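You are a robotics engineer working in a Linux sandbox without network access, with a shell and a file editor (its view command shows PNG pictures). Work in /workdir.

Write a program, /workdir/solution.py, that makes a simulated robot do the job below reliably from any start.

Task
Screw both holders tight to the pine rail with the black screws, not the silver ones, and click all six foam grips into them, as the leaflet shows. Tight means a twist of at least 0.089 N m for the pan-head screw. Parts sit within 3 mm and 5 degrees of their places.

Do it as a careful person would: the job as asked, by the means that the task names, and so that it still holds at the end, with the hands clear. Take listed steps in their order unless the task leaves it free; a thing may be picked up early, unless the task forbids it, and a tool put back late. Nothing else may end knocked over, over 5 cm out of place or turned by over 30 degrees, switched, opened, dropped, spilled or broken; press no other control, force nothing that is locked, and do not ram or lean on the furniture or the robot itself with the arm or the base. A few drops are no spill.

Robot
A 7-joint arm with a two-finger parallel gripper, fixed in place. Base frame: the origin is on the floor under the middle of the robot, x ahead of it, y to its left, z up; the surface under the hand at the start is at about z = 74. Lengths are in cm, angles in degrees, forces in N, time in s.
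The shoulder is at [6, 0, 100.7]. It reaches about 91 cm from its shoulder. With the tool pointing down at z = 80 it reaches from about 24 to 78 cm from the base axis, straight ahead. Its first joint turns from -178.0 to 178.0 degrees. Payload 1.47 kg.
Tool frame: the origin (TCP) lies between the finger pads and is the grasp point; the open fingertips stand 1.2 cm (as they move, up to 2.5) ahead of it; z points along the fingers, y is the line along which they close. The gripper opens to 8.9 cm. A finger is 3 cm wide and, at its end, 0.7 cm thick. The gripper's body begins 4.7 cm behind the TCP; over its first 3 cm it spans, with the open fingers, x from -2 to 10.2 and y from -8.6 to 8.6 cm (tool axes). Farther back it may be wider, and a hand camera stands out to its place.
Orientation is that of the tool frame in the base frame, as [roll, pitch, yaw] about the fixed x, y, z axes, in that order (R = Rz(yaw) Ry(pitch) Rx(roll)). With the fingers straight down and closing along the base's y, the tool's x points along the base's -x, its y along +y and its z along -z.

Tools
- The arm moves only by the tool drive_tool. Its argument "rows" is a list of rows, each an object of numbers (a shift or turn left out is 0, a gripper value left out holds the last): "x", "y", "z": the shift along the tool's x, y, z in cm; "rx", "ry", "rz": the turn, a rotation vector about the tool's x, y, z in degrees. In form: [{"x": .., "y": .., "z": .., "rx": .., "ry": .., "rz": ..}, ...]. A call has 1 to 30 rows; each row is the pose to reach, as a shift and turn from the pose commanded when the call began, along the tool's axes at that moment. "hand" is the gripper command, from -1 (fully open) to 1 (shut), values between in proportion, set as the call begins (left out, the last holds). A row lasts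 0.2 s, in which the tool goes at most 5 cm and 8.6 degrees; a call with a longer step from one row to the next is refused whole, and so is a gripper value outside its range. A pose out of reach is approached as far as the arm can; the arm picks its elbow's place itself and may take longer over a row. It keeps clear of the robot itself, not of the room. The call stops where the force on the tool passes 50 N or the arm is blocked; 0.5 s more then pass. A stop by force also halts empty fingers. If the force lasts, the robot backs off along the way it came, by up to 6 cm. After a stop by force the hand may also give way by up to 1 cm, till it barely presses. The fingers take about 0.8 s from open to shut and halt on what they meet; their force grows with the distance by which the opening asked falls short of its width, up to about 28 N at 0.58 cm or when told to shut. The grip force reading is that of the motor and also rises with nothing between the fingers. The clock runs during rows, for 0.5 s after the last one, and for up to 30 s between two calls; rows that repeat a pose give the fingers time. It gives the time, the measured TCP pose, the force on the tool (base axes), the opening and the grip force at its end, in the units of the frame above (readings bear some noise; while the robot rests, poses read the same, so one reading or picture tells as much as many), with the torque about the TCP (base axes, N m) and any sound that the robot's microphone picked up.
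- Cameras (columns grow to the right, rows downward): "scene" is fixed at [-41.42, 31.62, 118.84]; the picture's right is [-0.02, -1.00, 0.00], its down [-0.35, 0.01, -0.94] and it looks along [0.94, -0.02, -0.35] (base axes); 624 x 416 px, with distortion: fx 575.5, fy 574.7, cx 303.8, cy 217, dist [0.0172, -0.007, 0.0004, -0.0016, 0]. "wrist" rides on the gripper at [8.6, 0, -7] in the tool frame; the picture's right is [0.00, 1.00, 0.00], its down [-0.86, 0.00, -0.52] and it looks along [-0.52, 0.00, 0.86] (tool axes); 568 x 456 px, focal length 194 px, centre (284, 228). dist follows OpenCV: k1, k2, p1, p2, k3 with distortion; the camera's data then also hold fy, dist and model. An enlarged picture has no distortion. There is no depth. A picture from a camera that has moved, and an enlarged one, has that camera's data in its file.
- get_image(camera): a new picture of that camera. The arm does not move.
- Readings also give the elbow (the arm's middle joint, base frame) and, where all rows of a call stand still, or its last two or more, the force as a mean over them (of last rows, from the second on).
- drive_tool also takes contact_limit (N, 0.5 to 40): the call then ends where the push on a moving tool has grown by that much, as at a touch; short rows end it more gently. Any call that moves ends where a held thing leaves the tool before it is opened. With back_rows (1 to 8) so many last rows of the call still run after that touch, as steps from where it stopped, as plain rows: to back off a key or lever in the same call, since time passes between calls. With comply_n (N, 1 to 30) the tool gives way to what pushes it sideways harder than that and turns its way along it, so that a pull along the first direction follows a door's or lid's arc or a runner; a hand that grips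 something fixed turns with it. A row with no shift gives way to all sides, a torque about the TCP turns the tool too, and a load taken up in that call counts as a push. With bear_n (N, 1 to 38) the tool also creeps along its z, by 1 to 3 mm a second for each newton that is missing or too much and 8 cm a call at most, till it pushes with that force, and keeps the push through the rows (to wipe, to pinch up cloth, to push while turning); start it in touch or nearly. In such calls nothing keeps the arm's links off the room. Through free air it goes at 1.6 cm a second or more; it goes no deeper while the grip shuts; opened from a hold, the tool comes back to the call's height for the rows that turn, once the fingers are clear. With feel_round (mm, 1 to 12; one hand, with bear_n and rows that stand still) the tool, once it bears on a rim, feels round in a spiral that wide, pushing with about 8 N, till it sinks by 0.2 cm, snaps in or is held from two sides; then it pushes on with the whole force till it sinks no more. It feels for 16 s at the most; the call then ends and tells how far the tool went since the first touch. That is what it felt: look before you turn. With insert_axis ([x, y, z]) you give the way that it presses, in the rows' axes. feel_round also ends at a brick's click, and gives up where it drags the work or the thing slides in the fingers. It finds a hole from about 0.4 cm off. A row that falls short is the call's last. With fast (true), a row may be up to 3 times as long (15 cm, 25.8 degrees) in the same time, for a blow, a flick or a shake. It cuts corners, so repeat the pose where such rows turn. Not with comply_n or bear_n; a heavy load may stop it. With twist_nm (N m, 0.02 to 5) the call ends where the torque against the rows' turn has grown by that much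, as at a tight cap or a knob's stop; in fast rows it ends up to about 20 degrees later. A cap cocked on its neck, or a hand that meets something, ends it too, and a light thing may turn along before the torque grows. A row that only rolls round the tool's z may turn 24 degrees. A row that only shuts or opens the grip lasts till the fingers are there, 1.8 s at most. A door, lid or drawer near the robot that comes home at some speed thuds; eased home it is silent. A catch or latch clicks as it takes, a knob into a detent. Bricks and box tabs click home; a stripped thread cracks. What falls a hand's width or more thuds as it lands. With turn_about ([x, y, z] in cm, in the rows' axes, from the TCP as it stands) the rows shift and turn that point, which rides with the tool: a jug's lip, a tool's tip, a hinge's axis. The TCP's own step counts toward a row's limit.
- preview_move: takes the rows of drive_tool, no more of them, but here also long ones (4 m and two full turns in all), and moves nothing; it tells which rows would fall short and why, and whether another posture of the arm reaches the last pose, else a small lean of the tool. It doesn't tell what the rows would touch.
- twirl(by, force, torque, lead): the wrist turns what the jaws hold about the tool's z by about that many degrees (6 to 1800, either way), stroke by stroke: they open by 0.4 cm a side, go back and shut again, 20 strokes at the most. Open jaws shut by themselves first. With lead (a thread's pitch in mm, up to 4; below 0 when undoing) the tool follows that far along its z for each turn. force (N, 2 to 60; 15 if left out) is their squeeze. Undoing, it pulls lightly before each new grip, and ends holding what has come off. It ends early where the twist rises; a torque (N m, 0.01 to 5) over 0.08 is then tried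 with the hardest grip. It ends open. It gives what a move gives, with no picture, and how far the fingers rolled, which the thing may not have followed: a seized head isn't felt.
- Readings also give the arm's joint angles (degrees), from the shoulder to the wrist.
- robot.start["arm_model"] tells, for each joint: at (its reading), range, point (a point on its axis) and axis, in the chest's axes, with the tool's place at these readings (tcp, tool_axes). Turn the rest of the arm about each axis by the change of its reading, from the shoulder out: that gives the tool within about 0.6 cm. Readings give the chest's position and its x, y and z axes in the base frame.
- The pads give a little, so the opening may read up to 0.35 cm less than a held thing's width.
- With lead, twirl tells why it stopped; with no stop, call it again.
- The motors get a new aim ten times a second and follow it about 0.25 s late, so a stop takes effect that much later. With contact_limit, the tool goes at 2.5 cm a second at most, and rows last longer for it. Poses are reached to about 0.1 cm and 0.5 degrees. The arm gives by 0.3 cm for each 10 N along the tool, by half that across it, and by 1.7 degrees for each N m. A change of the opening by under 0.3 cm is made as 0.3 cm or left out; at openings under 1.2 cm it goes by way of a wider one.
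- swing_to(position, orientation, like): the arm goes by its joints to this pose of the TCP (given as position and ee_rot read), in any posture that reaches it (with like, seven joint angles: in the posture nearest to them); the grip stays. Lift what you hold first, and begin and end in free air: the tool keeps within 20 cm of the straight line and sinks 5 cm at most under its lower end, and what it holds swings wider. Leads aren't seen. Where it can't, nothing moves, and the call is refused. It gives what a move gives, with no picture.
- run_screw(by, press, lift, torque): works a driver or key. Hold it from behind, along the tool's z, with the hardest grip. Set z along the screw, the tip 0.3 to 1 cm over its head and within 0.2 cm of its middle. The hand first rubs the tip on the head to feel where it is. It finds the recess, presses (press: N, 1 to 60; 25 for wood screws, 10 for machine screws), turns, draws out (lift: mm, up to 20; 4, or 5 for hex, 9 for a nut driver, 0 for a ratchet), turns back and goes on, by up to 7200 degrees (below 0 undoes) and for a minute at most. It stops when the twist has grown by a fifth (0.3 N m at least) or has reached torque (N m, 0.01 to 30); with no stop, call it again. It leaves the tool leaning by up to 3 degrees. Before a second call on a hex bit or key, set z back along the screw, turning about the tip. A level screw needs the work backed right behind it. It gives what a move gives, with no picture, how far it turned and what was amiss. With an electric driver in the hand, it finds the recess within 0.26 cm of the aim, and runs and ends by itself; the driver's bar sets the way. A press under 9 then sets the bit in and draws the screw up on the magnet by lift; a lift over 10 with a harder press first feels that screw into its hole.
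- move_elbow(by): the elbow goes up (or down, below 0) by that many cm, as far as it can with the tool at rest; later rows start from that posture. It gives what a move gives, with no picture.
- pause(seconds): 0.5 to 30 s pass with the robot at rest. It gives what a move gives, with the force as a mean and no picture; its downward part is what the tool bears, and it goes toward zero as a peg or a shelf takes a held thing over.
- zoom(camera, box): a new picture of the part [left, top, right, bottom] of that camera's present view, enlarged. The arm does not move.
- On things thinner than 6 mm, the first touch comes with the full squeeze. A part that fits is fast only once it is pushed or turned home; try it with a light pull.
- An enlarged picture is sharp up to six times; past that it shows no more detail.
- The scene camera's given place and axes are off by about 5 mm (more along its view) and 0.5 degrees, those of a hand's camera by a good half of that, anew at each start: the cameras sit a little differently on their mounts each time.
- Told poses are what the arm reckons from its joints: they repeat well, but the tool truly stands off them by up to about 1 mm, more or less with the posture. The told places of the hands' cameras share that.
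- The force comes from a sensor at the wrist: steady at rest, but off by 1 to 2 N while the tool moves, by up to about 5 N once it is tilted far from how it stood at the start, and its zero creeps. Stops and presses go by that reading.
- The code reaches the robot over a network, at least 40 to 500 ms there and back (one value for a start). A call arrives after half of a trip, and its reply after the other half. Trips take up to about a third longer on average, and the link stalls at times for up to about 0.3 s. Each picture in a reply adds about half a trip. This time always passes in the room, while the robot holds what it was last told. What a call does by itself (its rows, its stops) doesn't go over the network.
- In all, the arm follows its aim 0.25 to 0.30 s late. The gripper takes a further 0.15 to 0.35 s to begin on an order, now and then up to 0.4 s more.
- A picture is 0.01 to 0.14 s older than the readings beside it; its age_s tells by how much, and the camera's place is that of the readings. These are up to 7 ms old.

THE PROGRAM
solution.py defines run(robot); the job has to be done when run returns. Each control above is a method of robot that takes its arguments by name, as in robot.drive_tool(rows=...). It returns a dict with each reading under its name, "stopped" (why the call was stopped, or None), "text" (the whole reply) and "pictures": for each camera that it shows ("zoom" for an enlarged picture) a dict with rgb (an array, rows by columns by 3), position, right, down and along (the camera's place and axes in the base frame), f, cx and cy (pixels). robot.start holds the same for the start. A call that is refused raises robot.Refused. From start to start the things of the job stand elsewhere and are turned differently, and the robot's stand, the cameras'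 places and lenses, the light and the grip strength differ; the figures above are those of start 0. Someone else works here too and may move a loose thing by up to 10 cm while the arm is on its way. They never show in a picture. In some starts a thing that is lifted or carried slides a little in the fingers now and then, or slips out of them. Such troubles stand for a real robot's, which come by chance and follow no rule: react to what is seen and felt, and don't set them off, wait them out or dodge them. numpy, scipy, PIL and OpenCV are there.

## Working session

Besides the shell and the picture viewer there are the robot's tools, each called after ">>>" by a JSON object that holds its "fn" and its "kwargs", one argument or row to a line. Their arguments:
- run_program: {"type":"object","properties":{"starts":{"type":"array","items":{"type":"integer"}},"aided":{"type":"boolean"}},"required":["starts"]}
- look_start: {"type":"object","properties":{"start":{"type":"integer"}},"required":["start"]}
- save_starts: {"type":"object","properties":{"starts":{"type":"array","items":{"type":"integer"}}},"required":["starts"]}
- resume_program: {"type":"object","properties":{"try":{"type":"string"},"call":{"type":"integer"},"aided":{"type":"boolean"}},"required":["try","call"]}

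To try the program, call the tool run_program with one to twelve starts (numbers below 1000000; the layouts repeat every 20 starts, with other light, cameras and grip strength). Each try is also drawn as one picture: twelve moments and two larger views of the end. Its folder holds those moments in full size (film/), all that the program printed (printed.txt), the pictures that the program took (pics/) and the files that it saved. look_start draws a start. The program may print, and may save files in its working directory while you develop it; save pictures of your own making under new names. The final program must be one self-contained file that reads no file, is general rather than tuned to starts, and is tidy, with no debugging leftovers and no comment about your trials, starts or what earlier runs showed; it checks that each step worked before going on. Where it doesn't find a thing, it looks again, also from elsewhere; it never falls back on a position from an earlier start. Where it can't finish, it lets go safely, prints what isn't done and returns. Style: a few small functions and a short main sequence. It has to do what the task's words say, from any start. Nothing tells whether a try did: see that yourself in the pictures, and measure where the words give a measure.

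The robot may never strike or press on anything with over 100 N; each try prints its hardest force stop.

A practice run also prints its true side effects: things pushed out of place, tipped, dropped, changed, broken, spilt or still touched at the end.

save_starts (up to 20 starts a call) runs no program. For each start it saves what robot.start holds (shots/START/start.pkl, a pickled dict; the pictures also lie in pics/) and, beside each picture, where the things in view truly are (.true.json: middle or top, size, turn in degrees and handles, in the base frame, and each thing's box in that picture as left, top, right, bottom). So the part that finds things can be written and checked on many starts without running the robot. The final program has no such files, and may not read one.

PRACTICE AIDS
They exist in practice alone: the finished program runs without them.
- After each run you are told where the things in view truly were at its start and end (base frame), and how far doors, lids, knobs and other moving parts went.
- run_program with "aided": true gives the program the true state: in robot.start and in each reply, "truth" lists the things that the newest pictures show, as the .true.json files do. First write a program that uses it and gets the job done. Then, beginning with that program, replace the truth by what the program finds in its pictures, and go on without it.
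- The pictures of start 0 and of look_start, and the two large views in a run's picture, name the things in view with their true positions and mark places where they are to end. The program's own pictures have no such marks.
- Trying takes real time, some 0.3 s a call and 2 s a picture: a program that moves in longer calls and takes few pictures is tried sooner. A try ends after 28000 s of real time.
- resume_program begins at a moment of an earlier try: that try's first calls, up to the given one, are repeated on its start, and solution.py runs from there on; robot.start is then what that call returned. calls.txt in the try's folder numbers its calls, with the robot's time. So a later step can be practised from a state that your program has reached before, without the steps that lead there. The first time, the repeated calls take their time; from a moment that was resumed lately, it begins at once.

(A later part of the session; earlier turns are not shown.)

>>> {"fn": "run_program", "kwargs": {
  "starts": [65,66,67,68,69,70,71,72,73,74,75,76],
  "aided": true
}}

```text
start 65: the program ran to its end; ended at 409 s after 288 calls; force stops 0; side effects: none; picture: runs/110_start65/film.png
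truly, at the start (base frame, cm): three-slot holder middle [41.6, 19.2, 77.0], turned -61.0 degrees; three-slot holder middle [53.1, -6.0, 77.0], turned -49.0 degrees; foam grip middle [22.1, 34.9, 75.3], turned 131.0 degrees; foam grip middle [54.6, 41.8, 75.3], turned -14.0 degrees; foam grip middle [29.0, 28.2, 75.3], turned 82.0 degrees; foam grip middle [28.6, 56.9, 75.3], turned 78.0 degrees; foam grip middle [30.5, 18.0, 75.3], turned -76.0 degrees; foam grip middle [27.4, 72.6, 75.3], turned -164.0 degrees; pan-head screw middle [58.6, 3.4, 74.3], turned -112.0 degrees; pan-head screw middle [68.0, -21.2, 74.3], turned 134.0 degrees; pan-head screw middle [35.6, 13.7, 74.3], turned -151.0 degrees; rack top rail middle [52.5, 28.1, 75.9], turned -45.0 degrees; boxed screw middle [16.2, 41.4, 74.7], turned -147.0 degrees; boxed screw middle [14.3, 39.4, 74.7], turned 85.0 degrees; screw carton middle [13.6, 41.5, 74.8], turned -41.0 degrees; boxed screw middle [13.1, 43.7, 74.7], turned -88.0 degrees
truly, at the end (base frame, cm): three-slot holder middle [44.4, 36.2, 80.5], turned -45.0 degrees; three-slot holder middle [46.8, 1.4, 75.7], turned -52.0 degrees; foam grip middle [22.1, 34.9, 75.3], turned 131.0 degrees; foam grip middle [54.6, 41.8, 75.3], turned -14.0 degrees; foam grip middle [29.0, 28.2, 75.3], turned 82.0 degrees; foam grip middle [28.6, 56.9, 75.3], turned 78.0 degrees; foam grip middle [30.5, 18.0, 75.3], turned -76.0 degrees; foam grip middle [27.4, 72.6, 75.3], turned -164.0 degrees; pan-head screw middle [58.6, 3.4, 74.3], turned -112.0 degrees; pan-head screw middle [35.6, 13.7, 74.3], turned -151.0 degrees; pan-head screw middle [54.4, 5.4, 74.3], turned -76.0 degrees; screw block middle [65.6, -6.2, 75.1], turned -45.0 degrees;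 rack top rail middle [52.5, 28.1, 75.9], turned -45.0 degrees; way bar (green end pushed in: it drives in; red: o middle [81.3, 8.8, 84.8], slid to 0.5 (shut -0.5, open 0.5); electric cross screwdriver shaft middle [81.7, 9.1, 79.5], turned to 0.0 degrees (shut 0.0, open 360.0); tool block middle [81.7, 9.2, 77.5], turned -47.0 degrees
truly, parts that move: way bar (green end pushed in: it drives in; red: o slides from -5 (shut) to 5 (open) mm: 5 at the start, 5 to 5 on the way, 5 at the end; electric cross screwdriver shaft turns from 0 (shut) to 360 (open) degrees: 0 at the start, 0 to 0 on the way, 0 at the end
Trouble: the holder is not in the fingers as it should be.
    178 STOPPED stopped in row 4: the held thing left the tool; the commanded pose is now the measured one
Trouble: stopped in row 4: the held thing left the tool; the commanded pose is now the measured one.
Trouble: the hand finds no free way.
Not done: seat holder 1

start 66: the program ran to its end; ended at 1671 s after 953 calls; force stops 0; side effects: none; picture: runs/110_start66/film.png
truly, at the start (base frame, cm): three-slot holder middle [27.6, 30.6, 77.0], turned -43.0 degrees; three-slot holder middle [48.3, 11.6, 77.0], turned -43.0 degrees; foam grip middle [24.7, 71.6, 75.3], turned -5.0 degrees; foam grip middle [29.8, 53.8, 75.3], turned -174.0 degrees; foam grip middle [19.0, 50.4, 75.3], turned -108.0 degrees; foam grip middle [58.3, 63.3, 75.3], turned -128.0 degrees; foam grip middle [5.4, 46.3, 75.3], turned -19.0 degrees; foam grip middle [39.9, 27.2, 75.3], turned -47.0 degrees; pan-head screw middle [59.4, 1.4, 74.3], turned -158.0 degrees; pan-head screw middle [35.7, 10.6, 74.3], turned -31.0 degrees; pan-head screw middle [42.3, 5.8, 74.3], turned 113.0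 degrees; pan-head screw middle [56.1, -1.5, 74.3], turned 146.0 degrees; rack top rail middle [52.5, 28.1, 75.9], turned -45.0 degrees; leaflet middle [75.5, 41.6, 87.3], turned -48.0 degrees; boxed screw middle [16.2, 41.4, 74.7], turned -147.0 degrees; boxed screw middle [14.3, 39.4, 74.7], turned 85.0 degrees
truly, at the end (base frame, cm): three-slot holder middle [44.3, 36.2, 80.5], turned -45.0 degrees; three-slot holder middle [60.6, 19.9, 80.5], turned -45.0 degrees; foam grip middle [64.3, 16.2, 81.2], turned 135.0 degrees; foam grip middle [44.3, 36.2, 81.2], turned -45.0 degrees; foam grip middle [56.9, 23.6, 81.2], turned -45.0 degrees; foam grip middle [48.0, 32.5, 81.2], turned -45.0 degrees; foam grip middle [60.6, 19.9, 81.2], turned -45.0 degrees; foam grip middle [40.6, 39.9, 81.2], turned 135.0 degrees; pan-head screw middle [54.0, 26.5, 77.4], turned 127.0 degrees; pan-head screw middle [50.9, 29.6, 77.4], turned -89.0 degrees; pan-head screw middle [67.1, 13.3, 77.4], turned -103.0 degrees; rack top rail middle [52.4, 28.0, 75.9], turned -45.0 degrees; electric cross screwdriver middle [77.3, 2.4, 89.9], turned -48.0 degrees; way bar (green end pushed in: it drives in; red: o middle [77.0, 2.0, 84.8], slid to 0.5 (shut -0.5, open 0.5); leaflet middle [75.5, 41.6, 87.3], turned -48.0 degrees; screw block middle [65.6, -6.2, 75.1], turned -45.0 degrees
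truly, parts that move: way bar (green end pushed in: it drives in; red: o slides from -5 (shut) to 5 (open) mm: 5 at the start, 5 to 5 on the way, 5 at the end; electric cross screwdriver shaft turns from 0 (shut) to 360 (open) degrees: 0 at the start, -8994.8 to 0 on the way, -8994.8 at the end
    685 STOPPED stopped in row 5: the held thing left the tool; the commanded pose is now the measured one
    746 STOPPED stopped in row 5: the held thing left the tool; the commanded pose is now the measured one
    747 STOPPED stopped in row 3: the held thing left the tool; the commanded pose is now the measured one
Trouble: the foam grip does not sink into its place.

start 67: the program ran to its end; ended at 1772 s after 895 calls; force stops 0; side effects: none; picture: runs/110_start67/film.png
truly, at the start (base frame, cm): three-slot holder middle [38.1, 15.5, 77.0], turned -93.0 degrees; three-slot holder middle [53.8, 1.0, 77.0], turned 155.0 degrees; foam grip middle [34.9, 50.8, 75.3], turned -52.0 degrees; foam grip middle [30.3, 43.5, 75.3], turned 151.0 degrees; foam grip middle [24.8, 49.6, 75.3], turned 39.0 degrees; foam grip middle [45.9, 48.9, 75.3], turned -19.0 degrees; foam grip middle [37.6, 60.3, 75.3], turned 19.0 degrees; foam grip middle [57.7, 34.7, 75.3], turned -44.0 degrees; pan-head screw middle [58.5, 8.7, 74.4], turned 66.0 degrees; pan-head screw middle [60.2, -12.0, 74.3], turned 175.0 degrees
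truly, at the end (base frame, cm): three-slot holder middle [51.4, 29.0, 80.5], turned -45.0 degrees; three-slot holder middle [67.7, 12.7, 80.5], turned 135.0 degrees; foam grip middle [64.0, 16.4, 81.2], turned 135.0 degrees; foam grip middle [55.1, 25.4, 81.2], turned -45.0 degrees; foam grip middle [71.4, 9.0, 81.2], turned 135.0 degrees; foam grip middle [51.4, 29.0, 81.2], turned -45.0 degrees; foam grip middle [67.7, 12.7, 81.2], turned 135.0 degrees; foam grip middle [47.7, 32.7, 81.2], turned 135.0 degrees; pan-head screw middle [44.9, 35.6, 77.4], turned 78.0 degrees; pan-head screw middle [61.2, 19.3, 77.4], turned 101.0 degrees; pan-head screw middle [74.3, 6.2, 77.4], turned -110.0 degrees; pan-head screw middle [58.0, 22.4, 77.4], turned -90.0 degrees; rack top rail middle [59.6, 20.9, 75.9], turned -45.0 degrees; leaflet middle [79.9, 37.6, 87.3], turned -58.0 degrees; screw block middle [72.7, -13.3, 75.1], turned -45.0 degrees; electric cross screwdriver middle [90.7, 1.2, 89.9], turned -73.0 degrees
truly, parts that move: way bar (green end pushed in: it drives in; red: o slides from -5 (shut) to 5 (open) mm: 5 at the start, 5 to 5 on the way, 5 at the end; electric cross screwdriver shaft turns from 0 (shut) to 360 (open) degrees: 0 at the start, -8912.6 to 0 on the way, -8912.6 at the end
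Trouble: a screw has been moved.

start 68: the program ran to its end; ended at 1580 s after 954 calls; force stops 0; side effects: none; picture: runs/110_start68/film.png
truly, at the start (base frame, cm): three-slot holder middle [41.2, 12.7, 77.0], turned 91.0 degrees; three-slot holder middle [43.6, -21.0, 77.0], turned -96.0 degrees; foam grip middle [56.5, 29.7, 75.3], turned 43.0 degrees; foam grip middle [47.0, 39.9, 75.3], turned -109.0 degrees; foam grip middle [55.4, 36.4, 75.3], turned -12.0 degrees; foam grip middle [64.8, 38.7, 75.3], turned -175.0 degrees; foam grip middle [68.2, 29.0, 75.3], turned -33.0 degrees; foam grip middle [66.7, -6.1, 75.3], turned 9.0 degrees; pan-head screw middle [49.1, -20.4, 74.3], turned 156.0 degrees; pan-head screw middle [48.4, -38.6, 74.3], turned -156.0 degrees; boxed screw middle [40.7, 27.8, 74.7], turned 168.0 degrees; boxed screw middle [38.0, 27.8, 74.7], turned 40.0 degrees; screw carton middle [39.0, 29.7, 74.8], turned -86.0 degrees; boxed screw middle [40.2, 31.7, 74.7], turned -133.0 degrees; boxed screw middle [37.8, 31.6, 74.7], turned -147.0 degrees; rack top rail middle [57.0, -7.3, 75.9], turned -90.0 degrees
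truly, at the end (base frame, cm): three-slot holder middle [56.9, 4.3, 80.5], turned 90.0 degrees; three-slot holder middle [56.9, -18.6, 80.5], turned -90.0 degrees; foam grip middle [56.9, 4.3, 81.2], turned -90.0 degrees; foam grip middle [56.9, -23.8, 81.2], turned 90.0 degrees; foam grip middle [56.9, -13.4, 81.2], turned -90.0 degrees; foam grip middle [56.9, -18.6, 81.2], turned -90.0 degrees; foam grip middle [56.9, -0.9, 81.2], turned 90.0 degrees; foam grip middle [56.9, 9.5, 81.2], turned 89.0 degrees; pan-head screw middle [56.9, -28.0, 77.4], turned -169.0 degrees; pan-head screw middle [56.9, -5.0, 77.4], turned -135.0 degrees; pan-head screw middle [56.9, -9.4, 77.4], turned 58.0 degrees; rack top rail middle [56.9, -7.2, 75.9], turned -90.0 degrees; electric cross screwdriver middle [57.6, -42.7, 89.9], turned -65.0 degrees; screw block middle [42.0, -40.8, 75.1], turned -90.0 degrees; leaflet middle [84.0, -1.4, 87.3], turned -92.0 degrees; electric cross screwdriver shaft middle [57.7, -42.9, 79.5], turned to -9016.8 degrees (shut 0.0, open 360.0)
truly, parts that move: way bar (green end pushed in: it drives in; red: o slides from -5 (shut) to 5 (open) mm: 5 at the start, 5 to 5 on the way, 5 at the end; electric cross screwdriver shaft turns from 0 (shut) to 360 (open) degrees: 0 at the start, -9016.8 to 0 on the way, -9016.8 at the end
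Trouble: the fingers met something beside a screw.
Trouble: a foam grip has been moved.

start 69: the program ran to its end; ended at 241 s after 147 calls; force stops 0; side effects: none; picture: runs/110_start69/film.png
truly, at the start (base frame, cm): three-slot holder middle [21.8, 35.4, 77.0], turned 120.0 degrees; three-slot holder middle [53.0, 2.9, 77.0], turned -33.0 degrees; foam grip middle [18.8, 55.4, 75.3], turned -64.0 degrees; foam grip middle [19.3, 68.5, 75.3], turned 152.0 degrees; foam grip middle [27.0, 81.7, 75.3], turned -75.0 degrees; foam grip middle [31.5, 76.1, 75.3], turned -17.0 degrees; foam grip middle [12.9, 62.9, 75.3], turned -56.0 degrees; foam grip middle [8.2, 68.7, 75.3], turned 26.0 degrees; pan-head screw middle [43.3, 27.8, 74.3], turned 177.0 degrees; pan-head screw middle [42.4, 21.6, 74.3], turned -77.0 degrees; boxed screw middle [9.1, 55.5, 74.7], turned -147.0 degrees; boxed screw middle [7.2, 53.6, 74.7], turned 85.0 degrees; screw carton middle [6.6, 55.6, 74.8], turned -41.0 degrees; boxed screw middle [6.0, 57.9, 74.7], turned -88.0 degrees; boxed screw middle [4.4, 56.2, 74.7], turned -102.0 degrees; rack top rail middle [45.5, 42.2, 75.9], turned -45.0 degrees
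truly, at the end (base frame, cm): three-slot holder middle [21.8, 35.4, 77.0], turned 120.0 degrees; three-slot holder middle [53.0, 2.9, 77.0], turned -33.0 degrees; foam grip middle [18.8, 55.4, 75.3], turned -64.0 degrees; foam grip middle [19.3, 68.5, 75.3], turned 152.0 degrees; foam grip middle [27.0, 81.7, 75.3], turned -75.0 degrees; foam grip middle [31.5, 76.1, 75.3], turned -17.0 degrees; foam grip middle [12.9, 62.9, 75.3], turned -56.0 degrees; foam grip middle [8.2, 68.7, 75.3], turned 26.0 degrees; pan-head screw middle [60.3, 36.6, 74.8], turned 27.0 degrees; pan-head screw middle [43.3, 27.8, 74.3], turned 177.0 degrees; pan-head screw middle [42.4, 21.6, 74.3], turned -77.0 degrees; rack top rail middle [45.5, 42.2, 75.9], turned -45.0 degrees; electric cross screwdriver shaft middle [73.0, 20.2, 79.5], turned to 0.0 degrees (shut 0.0, open 360.0); tool block middle [73.0, 20.2, 77.5], turned -22.0 degrees; way bar (green end pushed in: it drives in; red: o middle [72.8, 19.7, 84.8], slid to 0.5 (shut -0.5, open 0.5); electric cross screwdriver middle [72.9, 20.1, 89.9], turned -22.0 degrees
truly, parts that move: way bar (green end pushed in: it drives in; red: o slides from -5 (shut) to 5 (open) mm: 5 at the start, 5 to 5 on the way, 5 at the end; electric cross screwdriver shaft turns from 0 (shut) to 360 (open) degrees: 0 at the start, 0 to 0 on the way, 0 at the end
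Trouble: the hand finds no free way.
Not done: clear jig

start 70: the program ran to its end; ended at 1960 s after 1136 calls; force stops 0; side effects: none; picture: runs/110_start70/film.png
truly, at the start (base frame, cm): three-slot holder middle [24.1, 33.4, 77.0], turned -168.0 degrees; three-slot holder middle [39.5, 12.7, 77.0], turned -46.0 degrees; foam grip middle [50.4, 45.4, 75.3], turned 53.0 degrees; foam grip middle [30.7, 61.2, 75.3], turned 134.0 degrees; foam grip middle [23.3, 68.3, 75.3], turned -46.0 degrees; foam grip middle [23.7, 53.1, 75.3], turned 138.0 degrees; foam grip middle [37.9, 63.4, 75.3], turned -58.0 degrees; foam grip middle [41.8, 21.2, 75.3], turned -23.0 degrees; pan-head screw middle [70.2, -3.3, 74.3], turned 125.0 degrees; pan-head screw middle [49.9, 16.7, 74.3], turned -31.0 degrees; rack top rail middle [52.5, 28.1, 75.9], turned -45.0 degrees; boxed screw middle [14.3, 39.4, 74.7], turned 85.0 degrees; boxed screw middle [16.2, 41.4, 74.7], turned -147.0 degrees
truly, at the end (base frame, cm): three-slot holder middle [44.4, 36.1, 80.5], turned 135.0 degrees; three-slot holder middle [60.6, 19.8, 80.5], turned -45.0 degrees; foam grip middle [40.7, 39.8, 81.2], turned 135.0 degrees; foam grip middle [60.6, 19.8, 81.2], turned -45.0 degrees; foam grip middle [64.3, 16.1, 81.2], turned 135.0 degrees; foam grip middle [48.0, 32.4, 81.2], turned -45.0 degrees; foam grip middle [56.9, 23.5, 81.2], turned -45.0 degrees; foam grip middle [44.4, 36.1, 81.2], turned -45.0 degrees; pan-head screw middle [67.2, 13.3, 77.4], turned -127.0 degrees; pan-head screw middle [54.0, 26.4, 77.4], turned 98.0 degrees; pan-head screw middle [50.9, 29.6, 77.4], turned -124.0 degrees; rack top rail middle [52.5, 28.0, 75.9], turned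 -45.0 degrees; electric cross screwdriver middle [80.2, 8.4, 89.9], turned -28.0 degrees; way bar (green end pushed in: it drives in; red: o middle [80.1, 7.9, 84.8], slid to 0.5 (shut -0.5, open 0.5); leaflet middle [74.6, 41.6, 87.3], turned -43.0 degrees; screw block middle [65.6, -6.2, 75.1], turned -45.0 degrees
truly, parts that move: way bar (green end pushed in: it drives in; red: o slides from -5 (shut) to 5 (open) mm: 5 at the start, 5 to 5 on the way, 5 at the end; electric cross screwdriver shaft turns from 0 (shut) to 360 (open) degrees: 0 at the start, -9020.4 to 0 on the way, -9020.4 at the end
    184 STOPPED stopped in row 1: the held thing left the tool; the commanded pose is now the measured one
Trouble: stopped in row 1: the held thing left the tool; the commanded pose is now the measured one.
    259 heard: thud
    259 STOPPED stopped in row 5: the held thing left the tool; the commanded pose is now the measured one
Trouble: stopped in row 5: the held thing left the tool; the commanded pose is now the measured one.
Trouble: the foam grip is not in the fingers as it should be.
    808 STOPPED stopped in row 3: the held thing left the tool; the commanded pose is now the measured one
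Trouble: stopped in row 3: the held thing left the tool; the commanded pose is now the measured one.
    984 STOPPED stopped in row 5: the held thing left the tool; the commanded pose is now the measured one

start 71: the program ran to its end; ended at 1367 s after 759 calls; force stops 0; side effects: none; picture: runs/110_start71/film.png
truly, at the start (base frame, cm): three-slot holder middle [40.9, 25.6, 77.0], turned -42.0 degrees; three-slot holder middle [55.7, 7.4, 77.0], turned 6.0 degrees; foam grip middle [37.7, 60.2, 75.3], turned -104.0 degrees; foam grip middle [42.3, 53.2, 75.3], turned -104.0 degrees; foam grip middle [37.4, 43.4, 75.3], turned -120.0 degrees; foam grip middle [40.2, 33.2, 75.3], turned -133.0 degrees; foam grip middle [40.4, 15.8, 75.3], turned 116.0 degrees; foam grip middle [68.1, 34.2, 75.3], turned 105.0 degrees; pan-head screw middle [60.8, -5.7, 74.3], turned 150.0 degrees; pan-head screw middle [70.5, -14.2, 74.3], turned -16.0 degrees; pan-head screw middle [64.9, -9.3, 74.3], turned -159.0 degrees; pan-head screw middle [65.9, 12.1, 74.7], turned -107.0 degrees; rack top rail middle [63.1, 24.5, 75.9], turned -45.0 degrees; boxed screw middle [24.9, 35.9, 74.7], turned 85.0 degrees; boxed screw middle [26.8, 37.8, 74.7], turned -147.0 degrees
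truly, at the end (base frame, cm): three-slot holder middle [55.0, 32.6, 80.5], turned -45.0 degrees; three-slot holder middle [71.2, 16.3, 80.5], turned 135.0 degrees; foam grip middle [74.9, 12.6, 81.2], turned 135.0 degrees; foam grip middle [71.2, 16.3, 81.2], turned 135.0 degrees; foam grip middle [67.6, 20.0, 81.2], turned 134.0 degrees; foam grip middle [51.4, 36.2, 81.2], turned 134.0 degrees; foam grip middle [58.7, 28.9, 81.2], turned 134.0 degrees; foam grip middle [55.0, 32.6, 81.2], turned -45.0 degrees; pan-head screw middle [61.6, 26.0, 77.4], turned -92.0 degrees; pan-head screw middle [77.8, 9.7, 77.4], turned -160.0 degrees; pan-head screw middle [64.7, 22.9, 77.4], turned 129.0 degrees; rack top rail middle [63.1, 24.4, 75.9], turned -45.0 degrees; screw block middle [76.2, -9.8, 75.1], turned -45.0 degrees; leaflet middle [76.8, 47.9, 87.3], turned -39.0 degrees; electric cross screwdriver middle [91.2, -6.1, 89.9], turned -19.0 degrees; boxed screw middle [26.8, 37.8, 74.7], turned -147.0 degrees
truly, parts that move: way bar (green end pushed in: it drives in; red: o slides from -5 (shut) to 5 (open) mm: 5 at the start, 5 to 5 on the way, 5 at the end; electric cross screwdriver shaft turns from 0 (shut) to 360 (open) degrees: 0 at the start, -8962.3 to 0 on the way, -8962.3 at the end

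start 72: the program ran to its end; ended at 3419 s after 1893 calls; force stops 0; side effects: none; picture: runs/110_start72/film.png
truly, at the start (base frame, cm): three-slot holder middle [33.5, 29.8, 77.0], turned 64.0 degrees; three-slot holder middle [43.5, 20.1, 77.0], turned -147.0 degrees; foam grip middle [17.5, 65.0, 75.3], turned -100.0 degrees; foam grip middle [18.6, 37.7, 75.3], turned -66.0 degrees; foam grip middle [27.5, 46.1, 75.3], turned -49.0 degrees; foam grip middle [45.1, 57.0, 75.3], turned 72.0 degrees; foam grip middle [16.6, 45.7, 75.3], turned -115.0 degrees; foam grip middle [20.3, 78.7, 75.3], turned -137.0 degrees; pan-head screw middle [50.0, 14.5, 74.3], turned -53.0 degrees; electric cross screwdriver middle [73.9, 13.0, 89.9], turned -56.0 degrees; screw block middle [62.1, 4.4, 75.1], turned -45.0 degrees; way bar (green end pushed in: it drives in; red: o middle [73.5, 12.7, 84.8], slid to 0.5 (shut -0.5, open 0.5); tool block middle [74.0, 13.0, 77.5], turned -56.0 degrees; rack top rail middle [49.0, 38.7, 75.9], turned -45.0 degrees
truly, at the end (base frame, cm): three-slot holder middle [40.7, 46.8, 80.5], turned -45.0 degrees; three-slot holder middle [57.0, 30.5, 80.5], turned -45.0 degrees; foam grip middle [17.5, 65.0, 75.3], turned -100.0 degrees; foam grip middle [33.4, 34.4, 75.4], turned 45.0 degrees; foam grip middle [37.0, 50.5, 81.2], turned 135.0 degrees; foam grip middle [40.7, 46.8, 81.2], turned 135.0 degrees; foam grip middle [16.6, 45.7, 75.3], turned -115.0 degrees; foam grip middle [20.3, 78.7, 75.3], turned -137.0 degrees; pan-head screw middle [50.4, 37.1, 77.4], turned 157.0 degrees; pan-head screw middle [47.3, 40.2, 77.4], turned -122.0 degrees; rack top rail middle [48.9, 38.7, 75.9],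 turned -45.0 degrees; electric cross screwdriver middle [74.2, 13.0, 89.9], turned -55.0 degrees; way bar (green end pushed in: it drives in; red: o middle [73.7, 12.7, 84.9], slid to 0.5 (shut -0.5, open 0.5); screw block middle [62.1, 4.4, 75.1], turned -45.0 degrees; electric cross screwdriver shaft middle [74.0, 13.0, 79.5], turned to -8948.0 degrees (shut 0.0, open 360.0); leaflet middle [71.4, 56.0, 87.3], turned -53.0 degrees
truly, parts that move: way bar (green end pushed in: it drives in; red: o slides from -5 (shut) to 5 (open) mm: 5 at the start, 5 to 5 on the way, 5 at the end; electric cross screwdriver shaft turns from 0 (shut) to 360 (open) degrees: 0 at the start, -8948 to 0 on the way, -8948 at the end
Trouble: a holder has been moved.
Trouble: the holder has shifted in the fingers.
Trouble: the holder does not sink into its place.
Trouble: the holder has shifted in the fingers.
    741 STOPPED stopped in row 30: the held thing left the tool; the commanded pose is now the measured one
Trouble: stopped in row 30: the held thing left the tool; the commanded pose is now the measured one.
    1161 heard: thud
    1161 STOPPED stopped in row 11: the held thing left the tool; the commanded pose is now the measured one
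Trouble: stopped in row 11: the held thing left the tool; the commanded pose is now the measured one.
Trouble: the hand finds no free way.
    1305 STOPPED stopped in row 27: the held thing left the tool; the commanded pose is now the measured one
Trouble: stopped in row 27: the held thing left the tool; the commanded pose is now the measured one.
Trouble: the hand finds no free way.
    1684 STOPPED stopped in row 1: the held thing left the tool; the commanded pose is now the measured one
Trouble: the hand finds no free way.
Not done: fit foam 0 5.2

start 73: the program ran to its end; ended at 2473 s after 1545 calls; force stops 0; side effects: none; picture: runs/110_start73/film.png
truly, at the start (base frame, cm): three-slot holder middle [26.0, 39.5, 77.0], turned 177.0 degrees; three-slot holder middle [41.1, 19.5, 77.0], turned 101.0 degrees; foam grip middle [9.6, 56.8, 75.3], turned 31.0 degrees; foam grip middle [33.7, 57.4, 75.3], turned -130.0 degrees; foam grip middle [29.4, 61.0, 75.3], turned -49.0 degrees; foam grip middle [37.5, 63.9, 75.3], turned 177.0 degrees; foam grip middle [54.7, 46.4, 75.3], turned -59.0 degrees; foam grip middle [26.3, 71.8, 75.3], turned -48.0 degrees; screw block middle [65.6, 0.8, 75.1], turned -45.0 degrees
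truly, at the end (base frame, cm): three-slot holder middle [44.3, 43.2, 80.5], turned 135.0 degrees; three-slot holder middle [60.6, 27.0, 80.5], turned 135.0 degrees; foam grip middle [64.2, 23.3, 81.2], turned 135.0 degrees; foam grip middle [40.6, 46.9, 81.2], turned -45.0 degrees; foam grip middle [48.0, 39.6, 81.2], turned -44.0 degrees; foam grip middle [56.9, 30.7, 81.2], turned -45.0 degrees; foam grip middle [44.3, 43.2, 81.2], turned 135.0 degrees; foam grip middle [60.6, 27.0, 81.2], turned -45.0 degrees; pan-head screw middle [37.7, 49.8, 77.4], turned 118.0 degrees; pan-head screw middle [54.0, 33.6, 77.4], turned -169.0 degrees; pan-head screw middle [67.1, 20.4, 77.4], turned -106.0 degrees; pan-head screw middle [50.9, 36.7, 77.4], turned -90.0 degrees; rack top rail middle [52.4, 35.1, 75.9], turned -45.0 degrees; leaflet middle [73.0, 52.1, 87.3], turned -56.0 degrees; screw block middle [65.6, 0.8, 75.1], turned -45.0 degrees; boxed screw middle [16.2, 48.4, 74.7], turned -147.0 degrees
truly, parts that move: way bar (green end pushed in: it drives in; red: o slides from -5 (shut) to 5 (open) mm: 5 at the start, 5 to 5 on the way, 5 at the end; electric cross screwdriver shaft turns from 0 (shut) to 360 (open) degrees: 0 at the start, -8909.2 to 0 on the way, -8909.2 at the end
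    139 STOPPED stopped in row 5: the held thing left the tool; the commanded pose is now the measured one
Trouble: stopped in row 5: the held thing left the tool; the commanded pose is now the measured one.
Trouble: the fingers met something beside a holder.
    464 STOPPED stopped in row 2: the held thing left the tool; the commanded pose is now the measured one
Trouble: stopped in row 2: the held thing left the tool; the commanded pose is now the measured one.
    515 STOPPED stopped in row 14: the held thing left the tool; the commanded pose is now the measured one
Trouble: stopped in row 14: the held thing left the tool; the commanded pose is now the measured one.
    824 STOPPED stopped in row 5: the held thing left the tool; the commanded pose is now the measured one
    881 heard: thud
    881 STOPPED stopped in row 13: the held thing left the tool; the commanded pose is now the measured one
Trouble: stopped in row 13: the held thing left the tool; the commanded pose is now the measured one.
Trouble: the hand finds no free way.
    1152 STOPPED stopped in row 5: the held thing left the tool; the commanded pose is now the measured one
Trouble: the hand finds no free way.
    1156 STOPPED stopped in row 3: the held thing left the tool; the commanded pose is now the measured one
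Trouble: stopped in row 3: the held thing left the tool; the commanded pose is now the measured one.
Trouble: a foam grip has been moved.
    1405 STOPPED stopped in row 5: the held thing left the tool; the commanded pose is now the measured one

start 74: the program ran to its end; ended at 1891 s after 895 calls; force stops 0; side effects: none; picture: runs/110_start74/film.png
truly, at the start (base frame, cm): three-slot holder middle [32.9, 24.7, 77.0], turned 112.0 degrees; three-slot holder middle [49.8, 7.4, 77.0], turned -52.0 degrees; foam grip middle [30.1, 44.6, 75.3], turned 104.0 degrees; foam grip middle [24.5, 60.6, 75.3], turned -23.0 degrees; foam grip middle [28.5, 52.9, 75.3], turned -117.0 degrees; foam grip middle [56.4, 51.6, 75.3], turned 129.0 degrees; foam grip middle [21.4, 55.7, 75.3], turned -37.0 degrees; foam grip middle [38.7, 53.1, 75.3], turned 86.0 degrees; pan-head screw middle [49.3, -0.1, 74.3], turned -171.0 degrees; pan-head screw middle [56.2, -10.1, 74.3], turned 178.0 degrees; rack top rail middle [56.1, 24.5, 75.9], turned -45.0 degrees
truly, at the end (base frame, cm): three-slot holder middle [47.8, 32.6, 80.5], turned 135.0 degrees; three-slot holder middle [64.0, 16.4, 80.5], turned -45.0 degrees; foam grip middle [44.1, 36.3, 81.2], turned 135.0 degrees; foam grip middle [67.7, 12.7, 81.2], turned 135.0 degrees; foam grip middle [60.3, 20.1, 81.2], turned -45.0 degrees; foam grip middle [47.8, 32.6, 81.2], turned 135.0 degrees; foam grip middle [64.0, 16.4, 81.2], turned 135.0 degrees; foam grip middle [51.4, 29.0, 81.2], turned -45.0 degrees; pan-head screw middle [54.4, 26.1, 77.4], turned -90.0 degrees; pan-head screw middle [57.5, 23.0, 77.4], turned 104.0 degrees; pan-head screw middle [41.2, 39.2, 77.4], turned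 -67.0 degrees; pan-head screw middle [70.7, 9.8, 77.4], turned -92.0 degrees; rack top rail middle [55.9, 24.5, 75.9], turned -45.0 degrees; screw block middle [69.2, -9.8, 75.1], turned -45.0 degrees; leaflet middle [80.6, 39.1, 87.3], turned -44.0 degrees; electric cross screwdriver middle [88.3, 3.5, 89.9], turned -78.0 degrees
truly, parts that move: way bar (green end pushed in: it drives in; red: o slides from -5 (shut) to 5 (open) mm: 5 at the start, 5 to 5 on the way, 5 at the end; electric cross screwdriver shaft turns from 0 (shut) to 360 (open) degrees: 0 at the start, -8894 to 0 on the way, -8894 at the end
Trouble: the screw is not in the fingers as it should be.
    580 STOPPED stopped in row 5: the held thing left the tool; the commanded pose is now the measured one
    868 STOPPED stopped in row 5: the held thing left the tool; the commanded pose is now the measured one

start 75: the program ran to its end; ended at 1898 s after 1085 calls; force stops 0; side effects: none; picture: runs/110_start75/film.png
truly, at the start (base frame, cm): three-slot holder middle [36.9, 33.7, 77.0], turned 117.0 degrees; three-slot holder middle [50.8, 13.6, 77.0], turned -53.0 degrees; foam grip middle [26.7, 53.8, 75.3], turned 101.0 degrees; foam grip middle [16.3, 50.0, 75.3], turned -160.0 degrees; foam grip middle [51.7, 59.7, 75.3], turned 142.0 degrees; foam grip middle [35.0, 21.7, 75.3], turned 151.0 degrees; foam grip middle [39.7, 56.5, 75.3], turned 87.0 degrees; foam grip middle [58.1, 45.9, 75.3], turned 72.0 degrees; pan-head screw middle [54.9, 17.4, 74.3], turned -115.0 degrees; pan-head screw middle [58.7, -1.6, 74.3], turned 117.0 degrees; pan-head screw middle [63.8, -9.6, 74.3], turned -124.0 degrees; electric cross screwdriver middle [80.3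, -1.0, 89.9], turned -31.0 degrees; rack top rail middle [59.6, 28.1, 75.9], turned -45.0 degrees; way bar (green end pushed in: it drives in; red: o middle [80.0, -1.4, 84.8], slid to 0.5 (shut -0.5, open 0.5)
truly, at the end (base frame, cm): three-slot holder middle [51.5, 36.1, 80.5], turned 135.0 degrees; three-slot holder middle [67.7, 19.8, 80.5], turned -45.0 degrees; foam grip middle [26.7, 53.8, 75.3], turned 101.0 degrees; foam grip middle [16.3, 50.0, 75.3], turned -160.0 degrees; foam grip middle [55.2, 32.4, 81.2], turned 135.0 degrees; foam grip middle [51.5, 36.1, 81.2], turned 135.0 degrees; foam grip middle [52.9, 23.7, 75.8], turned 92.0 degrees; foam grip middle [47.8, 39.8, 81.2], turned 135.0 degrees; pan-head screw middle [44.9, 42.7, 77.4], turned 81.0 degrees; pan-head screw middle [61.1, 26.4, 77.4], turned 90.0 degrees; pan-head screw middle [58.0, 29.5, 77.4], turned -106.0 degrees; rack top rail middle [59.6, 28.0, 75.9], turned -45.0 degrees; electric cross screwdriver middle [79.9, -0.9, 89.9], turned -32.0 degrees; way bar (green end pushed in: it drives in; red: o middle [79.8, -1.4, 84.8], slid to 0.5 (shut -0.5, open 0.5); electric cross screwdriver shaft middle [80.2, -1.0, 79.5], turned to -8839.5 degrees (shut 0.0, open 360.0); screw block middle [72.7, -6.2, 75.1], turned -45.0 degrees
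truly, parts that move: way bar (green end pushed in: it drives in; red: o slides from -5 (shut) to 5 (open) mm: 5 at the start, 5 to 5 on the way, 5 at the end; electric cross screwdriver shaft turns from 0 (shut) to 360 (open) degrees: 0 at the start, -8839.6 to 0 on the way, -8839.5 at the end
    585 heard: thud
    585 STOPPED stopped in row 28: the held thing left the tool; the commanded pose is now the measured one
Trouble: stopped in row 28: the held thing left the tool; the commanded pose is now the measured one.
Trouble: a foam grip is not where it was seen.
Not done: fit foam 1 -5.2

start 76: the program ran to its end; ended at 2089 s after 1470 calls; force stops 0; side effects: none; picture: runs/110_start76/film.png
truly, at the start (base frame, cm): three-slot holder middle [40.9, 15.6, 77.0], turned 0.0 degrees; three-slot holder middle [54.6, -0.4, 77.0], turned 160.0 degrees; foam grip middle [35.7, 28.6, 75.3], turned 13.0 degrees; foam grip middle [36.8, 59.0, 75.3], turned -72.0 degrees; foam grip middle [38.0, 49.3, 75.3], turned 11.0 degrees; foam grip middle [45.0, 52.2, 75.3], turned 22.0 degrees; foam grip middle [55.3, 46.2, 75.3], turned -53.0 degrees; foam grip middle [18.6, 50.7, 75.3], turned 53.0 degrees; rack top rail middle [59.6, 21.0, 75.9], turned -45.0 degrees; screw block middle [72.7, -13.3, 75.1], turned -45.0 degrees
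truly, at the end (base frame, cm): three-slot holder middle [51.4, 29.2, 80.5], turned -45.0 degrees; three-slot holder middle [67.6, 12.9, 80.5], turned 135.0 degrees; foam grip middle [35.7, 28.6, 75.3], turned 13.0 degrees; foam grip middle [36.8, 59.0, 75.3], turned -72.0 degrees; foam grip middle [38.0, 49.3, 75.3], turned 11.0 degrees; foam grip middle [45.0, 52.2, 75.3], turned 22.0 degrees; foam grip middle [55.3, 46.2, 75.3], turned -53.0 degrees; foam grip middle [18.6, 50.7, 75.3], turned 53.0 degrees; pan-head screw middle [44.2, 17.0, 75.0], turned -146.0 degrees; rack top rail middle [59.5, 21.0, 75.9], turned -45.0 degrees; boxed screw middle [23.3, 34.3, 74.7], turned -147.0 degrees; boxed screw middle [21.4, 32.4, 74.7], turned 85.0 degrees; screw carton middle [20.7, 34.4, 74.8], turned -41.0 degrees; boxed screw middle [20.2, 36.6, 74.7], turned -88.0 degrees; boxed screw middle [18.5, 34.9, 74.7], turned -102.0 degrees; leaflet middle [79.9, 30.9, 87.3], turned -49.0 degrees
truly, parts that move: way bar (green end pushed in: it drives in; red: o slides from -5 (shut) to 5 (open) mm: 5 at the start, 5 to 5 on the way, 5 at the end; electric cross screwdriver shaft turns from 0 (shut) to 360 (open) degrees: 0 at the start, -2198.7 to 0 on the way, -2198.7 at the end
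Trouble: a screw has been moved.
Trouble: a screw is not tight.
Trouble: a screwdriver has been moved.
Trouble: a screw is not tight.
Trouble: a screw is not where it was seen.
Trouble: a screw has been moved.
Trouble: the hand finds no free way.
Trouble: a screw is not where it was seen.
Trouble: a screw has been moved.
Trouble: the hand finds no free way.
Not done: drive screw 0 9.3
```

```bash
cd /workdir; f(){ grep -v "^  ease\|^  scores\|travel off\|pressing" runs/110_start$1/log.txt | cut -c1-150; }; f 69 | tail -n +2 | uniq -c | head -16; tail -n 32 runs/110_start69/trace.txt | head -12 | cut -c1-110; echo; f 65 | grep -A60 "STAGE seat_holder 0" | uniq -c | head -40
```

```text
      1 survey 73 leafle -7,10; screwd 35,4; holder -12,-22 33,-23; foam g -41,15 -45,-7 -37,0 -34,14 -37,-8 -28,-9; screw 48,-10 8,-11 12,-16 15,7;
      1 STAGE look_over call 73 time 101.6 cpu 5
      1   fit 78 screw 2 0.25 [-0.56 -0.08  0.16] [ 66.  -0. -10.] err [-0.25  0.37  0.07] tilt 116 yaw 73
      1   fit 78 screw 2 0.65 [-0.05  0.2   0.16] [ 4. 35. -1.] err [ 0.03 -0.03  0.03] tilt 116 yaw 73
      1   take screw 1.57 -0.2 0.9 3.25 [ 0.02  0.26 -0.97]
      1   fit 82 screw 1 0.39 [ 0.01  0.05 -0.01] [ 0. -0.  0.] err [-0.02 -0.02  0.03] tilt 116 yaw 73
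      1   lowered -0.11
     24 Trouble: the hand finds no free way.
      1 Not done: clear jig
      1 Not done: seat holder 0
      1 Not done: seat holder 1
      1 Not done: start screw 0 -9.3
      1 Not done: start screw 0 9.3
      1 Not done: start screw 1 -9.3
      1 Not done: start screw 1 9.3
      1 Not done: drive screw 0 -9.3
116 drive 185.0 n5 h c p[61.29, 37.18, 80.47] F[0.1, -0.1, 0.1] w0.96 f24.0 
117 drive 186.6 n2 h c p[61.19, 37.22, 80.48] F[-0.1, -0.1, 0.2] w0.96 f24.0 
118 drive 188.1 n2 h c p[61.29, 37.1, 80.48] F[0.0, -0.3, 0.2] w0.96 f23.7 
119 drive 190.1 n5 h c p[61.27, 37.13, 80.48] F[0.0, -0.3, 0.2] w0.96 f24.2 
120 drive 191.7 n2 h c p[61.16, 37.25, 80.47] F[-0.2, -0.4, 0.3] w0.96 f24.1 
121 drive 193.3 n2 h c p[61.3, 37.22, 80.48] F[0.0, -0.3, 0.4] w0.96 f24.3 
122 drive 195.2 n5 h c p[61.28, 37.11, 80.47] F[-0.1, -0.2, 0.2] w0.96 f24.1 
123 drive 196.8 n2 h c p[61.29, 37.19, 80.47] F[-0.1, -0.1, 0.3] w0.96 f24.3 
124 drive 198.4 n2 h c p[61.21, 37.24, 80.49] F[-0.1, -0.4, 0.1] w0.96 f24.0 
125 drive 200.2 n5 h c p[61.2, 37.26, 80.48] F[0.0, -0.2, 0.3] w0.96 f23.7 
126 drive 201.8 n2 h c p[61.24, 37.21, 80.48] F[-0.1, -0.6, 0.5] w0.96 f23.7 
127 drive 203.5 n2 h c p[61.27, 37.13, 80.48] F[-0.2, -0.1, 0.3] w0.96 f24.0 

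      1 STAGE seat_holder 0 call 102 time 137.7 cpu 5
      1   fit 112 holder 2 0.97 [ 0.22 -0.51  0.01] [-0.  0.  0.] err [ 0.01  0.03 -0.  ] tilt 0 yaw -4
      1   take holder -1.6 0 3.4 5.0 [-0. -0. -1.]
      1   fit 116 holder 1 0.43 [0.19 0.23 0.  ] [ 0.  0. -1.] err [ 8.01 -0.62 -0.  ] tilt 0 yaw -4
      1   lowered 0.08
      1 Trouble: the holder is not in the fingers as it should be.
      1 survey 161 leafle -3,19; screwd 34,7; holder 16,-24; foam g -49,14 -8,-23 -17,-16 -37,4 -8,11 -26,-17; screw 46,-23 18,-15 22,-13 -1,-22;
      1   fit 168 holder 2 0.96 [ 0.03 -0.27  0.01] [ 0.  0. -0.] err [-0.02 -0.06 -0.01] tilt 0 yaw -4
      1   take holder -1.6 0 3.4 5.0 [-0. -0. -1.]
      1   fit 171 holder 1 0.98 [ 0.02 -0.02  0.  ] [-0.  0.  0.] err [-0.04 -0.03 -0.01] tilt 0 yaw -4
      1   lowered 0.06
      1     178 STOPPED stopped in row 4: the held thing left the tool; the commanded pose is now the measured one
      1 Trouble: stopped in row 4: the held thing left the tool; the commanded pose is now the measured one.
      1 survey 217 leafle -3,19; screwd 34,7; holder 15,-22; foam g -49,14 -8,-23 -17,-16 -37,4 -8,11 -26,-17; screw 46,-23 18,-15 22,-13 -1,-22;
      1   fit 223 holder 2 0.84 [ 0.47 -1.8   1.71] [   1. -127. -127.] err [-0.02 -0.01  0.01] tilt 90 yaw -7
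      1   take holder 4.9 0 2.9 4.5 [ 0.06  0.5  -0.87]
      1   fit 227 holder 1 0.85 [-0. -0.  0.] [-0.  0.  0.] err [-0.02 -0.01  0.01] tilt 90 yaw -7
      1   lowered -0.02
     22 Trouble: the hand finds no free way.
      1 Not done: seat holder 1
      1 Not done: start screw 0 -9.3
      1 Not done: start screw 0 9.3
      1 Not done: start screw 1 -9.3
      1 Not done: start screw 1 9.3
      1 Not done: drive screw 0 -9.3
      1 Not done: drive screw 0 9.3
      1 Not done: drive screw 1 -9.3
      1 Not done: drive screw 1 9.3
      1 Not done: put driver back
      1 Not done: fit foam 0 -5.2
      1 Not done: fit foam 0 0.0
      1 Not done: fit foam 0 5.2
      1 Not done: fit foam 1 -5.2
      1 Not done: fit foam 1 0.0
      1 Not done: fit foam 1 5.2
      1 Not done: secure foams
```

```bash
cd /workdir && cat dev/dry.py; f(){ grep -v "^  ease\|^  scores\|travel off\|pressing" runs/110_start$1/log.txt | cut -c1-150; }; f 72 | grep -A200 "1161 STOP" | uniq -c | grep -v "Not done" | head -50; echo; f 73 | grep -A200 "881 STOP" | uniq -c | head -40
```

```text
# dry run of the planning, no vision: dry.py seed layouts...
exec(open('/workdir/dev/lib.py').read())
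def latest(s):
    runs=[r for r in sorted(glob.glob('/workdir/runs/0*_start*')) if int(r.split('start')[-1])%20==s and glob.glob(r+'/stage[6-9][0-9].pkl')]
    return sorted(glob.glob(runs[-1]+'/stage[6-9][0-9].pkl'))[0]
def follow(s, poses, hand=None, **o):
    for p in poses:
        q = s.chain.posture(p)
        if q is None or abs(q[6] - s.joints[6]) > 150: q = s.chain.solve(p, s.joints)
        if q is None:
            q = s.wide.solve(p, s.joints)
            if q is None: s.notes.add("SHORT " + str(s.joints.round()) + str(origin(p)) + sys._getframe(2).f_code.co_name); return None
            s.notes.add(f'q4={q[3]:.0f} ' + sys._getframe(2).f_code.co_name)
        s.pose, s.joints = p, q
    if hand is not None: s.width = (1 - hand) * 8.87 / 2
    s.squeeze = 20
def swing(s, g, q): s.pose, s.joints = g, s.chain.solve(g, q)
Arm.follow, Arm.swing, Arm.look = follow, swing, lambda s, *a: 1
Bench.fit = lambda s, *a: 1
def inspect(s, p): s.two_views(p); p.pose = p.guesses(s.floor(p))[0]; return True
Bench.inspect = inspect
def check_grip(b): b.arm.width = b.span
def slide_outline(*a): return np.zeros(3), 1
def press(arm, free, sound, force, depth, give): arm.move(raised(arm.pose, -1 if sound == 'click' else 0)); arm.heard = sound; arm.torque = arm.torque + Z
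def ease(b, h, *a): b.arm.move(raised(b.arm.pose, h - (b.arm.pose @ inverse(b.grasp))[2, 3]))
def lower(arm, goal, *a): arm.move(goal); return 0
def dry(s, seed):
    b = bench_of(latest(s), s); a = b.arm; a.notes = set(); a.wide = Chain(a.robot.start); a.wide.limits[0, 3] = 25
    a.pose = b.rail @ HOME; a.joints = a.chain.posture(a.pose)
    rng = np.random.default_rng(seed * 100 + s); moved = []
    if seed:
        for p in rng.choice(b.loose[1:], 4, replace=False):
            for _ in range(50):
                pose = shift(rng.uniform(3, 10) * heading(rng.uniform(0, 360)) + origin(p.pose)) @ turn(rng.uniform(-60, 60) * Z) @ shift(-origin(p.pose)) @ p.pose
                pts = apply(pose, cloud(p.shape)); loc = apply(inverse(b.rail), pts)
                if Space(a.chain, b.things(p) + [(JIG, b.rail)], 1).distances(pts).min() > 1 and (loc.min(0) > (-56, -25, -9)).all() and (loc.max(0) < (50, 16, 99)).all() and norm(origin(pose)[:2]) < 86: p.pose = pose; break
    holes, slots = (list(itertools.product((0, 1), places)) for places in (HOLE_AT, SLOT_AT))
    def tour(b):
        for x, y in [(x, -13) for x in (36, 17, -2, -22, -43)] + [(x, 12) for x in (-43, -22, -2, 17, 36)]: b.travel(*b.viewpoints(apply(b.rail, (x, y, 0)), 41))
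    steps = [(tour,), (clear_jig,), (seat_holder, 0), (seat_holder, 1)]
    steps += [(step, *hole) for step in (start_screw, drive_screw) for hole in holes] + [(put_driver_back,)]
    steps += [(fit_foam, *slot) for slot in slots] + [(withdraw,)]
    t = time.process_time()
    for step, *d in steps:
        try: step(b, *d)
        except Trouble as e:
            import traceback; tb = e.__traceback__; part = None
            while tb: part = tb.tb_frame.f_locals.get('part', part); tb = tb.tb_next
            print(seed, s, 'FAIL', step.__name__, d, e, [f.name for f in traceback.extract_tb(e.__traceback__)][2:], isinstance(part, Thing) and (origin(inverse(b.rail) @ part.pose).round(), origin(part.pose).round())); break
    if a.notes: print(seed, s, round(time.process_time() - t), sorted(a.notes))
if __name__ == '__main__':
    for seed in map(int, sys.argv[1].split(',')):
        for s in map(int, sys.argv[2:] or range(20)): dry(s, seed)
      1     1161 STOPPED stopped in row 11: the held thing left the tool; the commanded pose is now the measured one
      1 Trouble: stopped in row 11: the held thing left the tool; the commanded pose is now the measured one.
      1 survey 1203 leafle 4,18; screwd 36,0; holder ; foam g -49,8 -41,-4 -28,-18 -10,-17; screw ;
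      1   top -0.73
      1   foam err [ 5.18 -0.03  0.07] tilt 0 yaw 0
      1   fit 1219 foam g 2 0.79 [-0.15  0.06 -0.16] [ 126. -126.    3.] err [ 0.05 -0.06  0.02] tilt 90 yaw -63
      1   notch [ 0.89  0.15 -0.15  0.02]
      1   fit 1222 foam g 1 0.91 [-0.03 -0.01  0.03] [ 0. -0.  0.] err [ 0.   -0.04  0.01] tilt 90 yaw -63
      1   lowered -0.01
      1 Trouble: the hand finds no free way.
      1 survey 1276 leafle 4,18; screwd 36,0; holder ; foam g -12,-14 -49,8 -41,-4 -28,-18; screw ;
      1   top -0.76
      1   foam err [ 5.18 -0.03  0.07] tilt 0 yaw 0
      1   fit 1291 foam g 2 0.77 [-0.17 -0.07  0.06] [-0. -0. 90.] err [ 0.   -0.    0.04] tilt 90 yaw -90
      1   notch [ 0.9   0.16 -0.23 -0.06]
      1   fit 1296 foam g 1 0.73 [-0.02  0.01  0.06] [0. 0. 0.] err [ 0.06 -0.02  0.05] tilt 90 yaw -90
      1   lowered 0.01
      1 Trouble: the hand finds no free way.
      1     1305 STOPPED stopped in row 27: the held thing left the tool; the commanded pose is now the measured one
      1 Trouble: stopped in row 27: the held thing left the tool; the commanded pose is now the measured one.
      1 survey 1349 leafle 4,18; screwd 36,0; holder ; foam g -49,8 -3,-12 -41,-4 -28,-18; screw ;
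      1   top -0.78
      1   foam err [ 5.18 -0.03  0.07] tilt 0 yaw 0
      1   fit 1367 foam g 2 0.82 [-0.13  0.04 -0.12] [ 1. -1. 90.] err [ 0.05 -0.04  0.01] tilt 90 yaw -13
      1   notch [ 0.63  0.15 -0.07 -0.11]
      1   take foam grip -1.6 0 2.6 4.2 [ 0. -0. -1.]
      1   fit 1370 foam g 1 0.72 [ 0.02 -0.01  0.02] [-0.  0.  0.] err [ 0.04 -0.02 -0.  ] tilt 90 yaw -13
      1   lowered 0.02
      1   fit 1387 foam g 2 0.79 [ 0.06  0.04 -0.05] [0. 0. 0.] err [0.01 0.01 0.03] tilt 90 yaw -90
      1   notch [ 0.87  0.14 -0.22 -0.13]
      1   fit 1392 foam g 1 0.87 [-0.02 -0.    0.03] [ 0. -0.  0.] err [-0.01  0.03  0.02] tilt 90 yaw -90
      1   lowered 0.02
      1 Trouble: the hand finds no free way.
      1 survey 1443 leafle 4,18; screwd 36,0; holder ; foam g -12,-14 -49,8 -41,-4 -28,-18; screw ;
      1   top -0.77
      1   foam err [ 5.18 -0.03  0.07] tilt 0 yaw 0
      1   fit 1459 foam g 2 0.78 [-0.14 -0.01  0.04] [-0.  0. 90.] err [ 0.05 -0.02  0.01] tilt 90 yaw -90
      1   notch [ 0.9   0.16 -0.26 -0.07]
      1   fit 1464 foam g 1 0.72 [-0.02  0.01  0.05] [-0.  0.  0.] err [ 0.1  -0.04  0.02] tilt 90 yaw -90
      1   lowered 0.06
      1 Trouble: the hand finds no free way.
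      1 survey 1521 leafle 4,18; screwd 36,0; holder ; foam g -49,8 -41,-4 -28,-18 -8,-14; screw ;
      1   top -0.76
      1   foam err [ 5.18 -0.03  0.07] tilt 0 yaw 0
      1   fit 1534 foam g 2 0.77 [-0.17 -0.11 -0.18] [-127.  127.   -0.] err [ 0.06 -0.05  0.04] tilt 90 yaw -90
      1   notch [ 0.86  0.15 -0.2  -0.11]
      1   fit 1539 foam g 1 0.89 [-0.02 -0.01  0.04] [ 0. -0.  0.] err [ 0.02 -0.03  0.03] tilt 90 yaw -90
      1   lowered 0.0
      1 Trouble: the hand finds no free way.
      1 survey 1589 leafle 4,18; screwd 36,0; holder ; foam g -12,-14 -49,8 -41,-4 -28,-18; screw ;

      1     881 STOPPED stopped in row 13: the held thing left the tool; the commanded pose is now the measured one
      1 Trouble: stopped in row 13: the held thing left the tool; the commanded pose is now the measured one.
      1 survey 921 leafle 1,17; screwd 37,10; holder ; foam g -31,10 -13,-16 -44,7 -34,2 -46,-15; screw ;
      1   top -0.77
      1   foam err [ 5.16 -0.02  0.08] tilt 0 yaw -0
      1   fit 935 foam g 2 0.75 [-0.15 -0.04 -0.1 ] [ 126. -127.    3.] err [ 0.01 -0.05  0.03] tilt 90 yaw -46
      1   notch [ 0.89  0.16 -0.18 -0.01]
      1   fit 939 foam g 1 0.87 [ 0.01 -0.01  0.03] [-0. -0.  0.] err [-0.01 -0.07  0.03] tilt 90 yaw -46
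      1   lowered -0.06
      1 Trouble: the hand finds no free way.
      1 survey 993 leafle 1,17; screwd 37,10; holder ; foam g -31,10 -44,7 -16,-14 -34,2 -46,-15; screw ;
      1   top -0.9
      1   foam err [ 5.16 -0.02  0.08] tilt 0 yaw -0
      1   fit 1007 foam g 2 0.82 [-0.14 -0.12  0.03] [-0.  0. 90.] err [-0.01  0.    0.02] tilt 90 yaw 90
      1   notch [ 0.9   0.16 -0.26 -0.12]
      1   fit 1012 foam g 1 0.77 [0.   0.02 0.03] [0. 0. 0.] err [0.02 0.   0.04] tilt 90 yaw 90
      1   lowered 0.07
      1 Trouble: the hand finds no free way.
      1 survey 1063 leafle 1,17; screwd 37,10; holder ; foam g -31,10 -44,8 -34,2 -46,-15 -12,-14; screw ;
      1   top -0.74
      1   foam err [ 5.16 -0.02  0.08] tilt 0 yaw -0
      1   fit 1076 foam g 2 0.82 [-0.14 -0.1  -0.25] [-127.  127.    0.] err [-0.06 -0.04  0.03] tilt 90 yaw 90
      1   notch [ 0.73  0.06 -0.08 -0.08]
      1   fit 1080 foam g 1 0.77 [-0.02 -0.    0.02] [ 0. -0.  0.] err [-0.07 -0.02  0.02] tilt 90 yaw 90
      1   lowered 0.02
      1 Trouble: the hand finds no free way.
      1 survey 1130 leafle 1,17; screwd 37,10; holder ; foam g -31,10 -44,8 -16,-14 -34,2 -46,-15; screw ;
      1   top -0.83
      1   foam err [ 5.16 -0.02  0.08] tilt 0 yaw -0
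      1   fit 1143 foam g 2 0.8 [-0.15 -0.06 -0.11] [-0.  0. 90.] err [-0.02 -0.01  0.03] tilt 90 yaw 90
      1   notch [ 0.81  0.18 -0.07 -0.02]
      1   fit 1148 foam g 1 0.74 [0.01 0.01 0.05] [ 0.  0. -0.] err [0.03 0.01 0.04] tilt 90 yaw 90
      1   lowered -0.07
      1     1152 STOPPED stopped in row 5: the held thing left the tool; the commanded pose is now the measured one
      1 Trouble: the hand finds no free way.
      1     1156 STOPPED stopped in row 3: the held thing left the tool; the commanded pose is now the measured one
      1 Trouble: stopped in row 3: the held thing left the tool; the commanded pose is now the measured one.
      1 survey 1196 leafle 1,17; screwd 37,10; holder ; foam g -31,10 -44,7 -34,2 -14,-10 -46,-15; screw ;
      1   top -0.77
      1   foam err [ 5.16 -0.02  0.08] tilt 0 yaw -0
```

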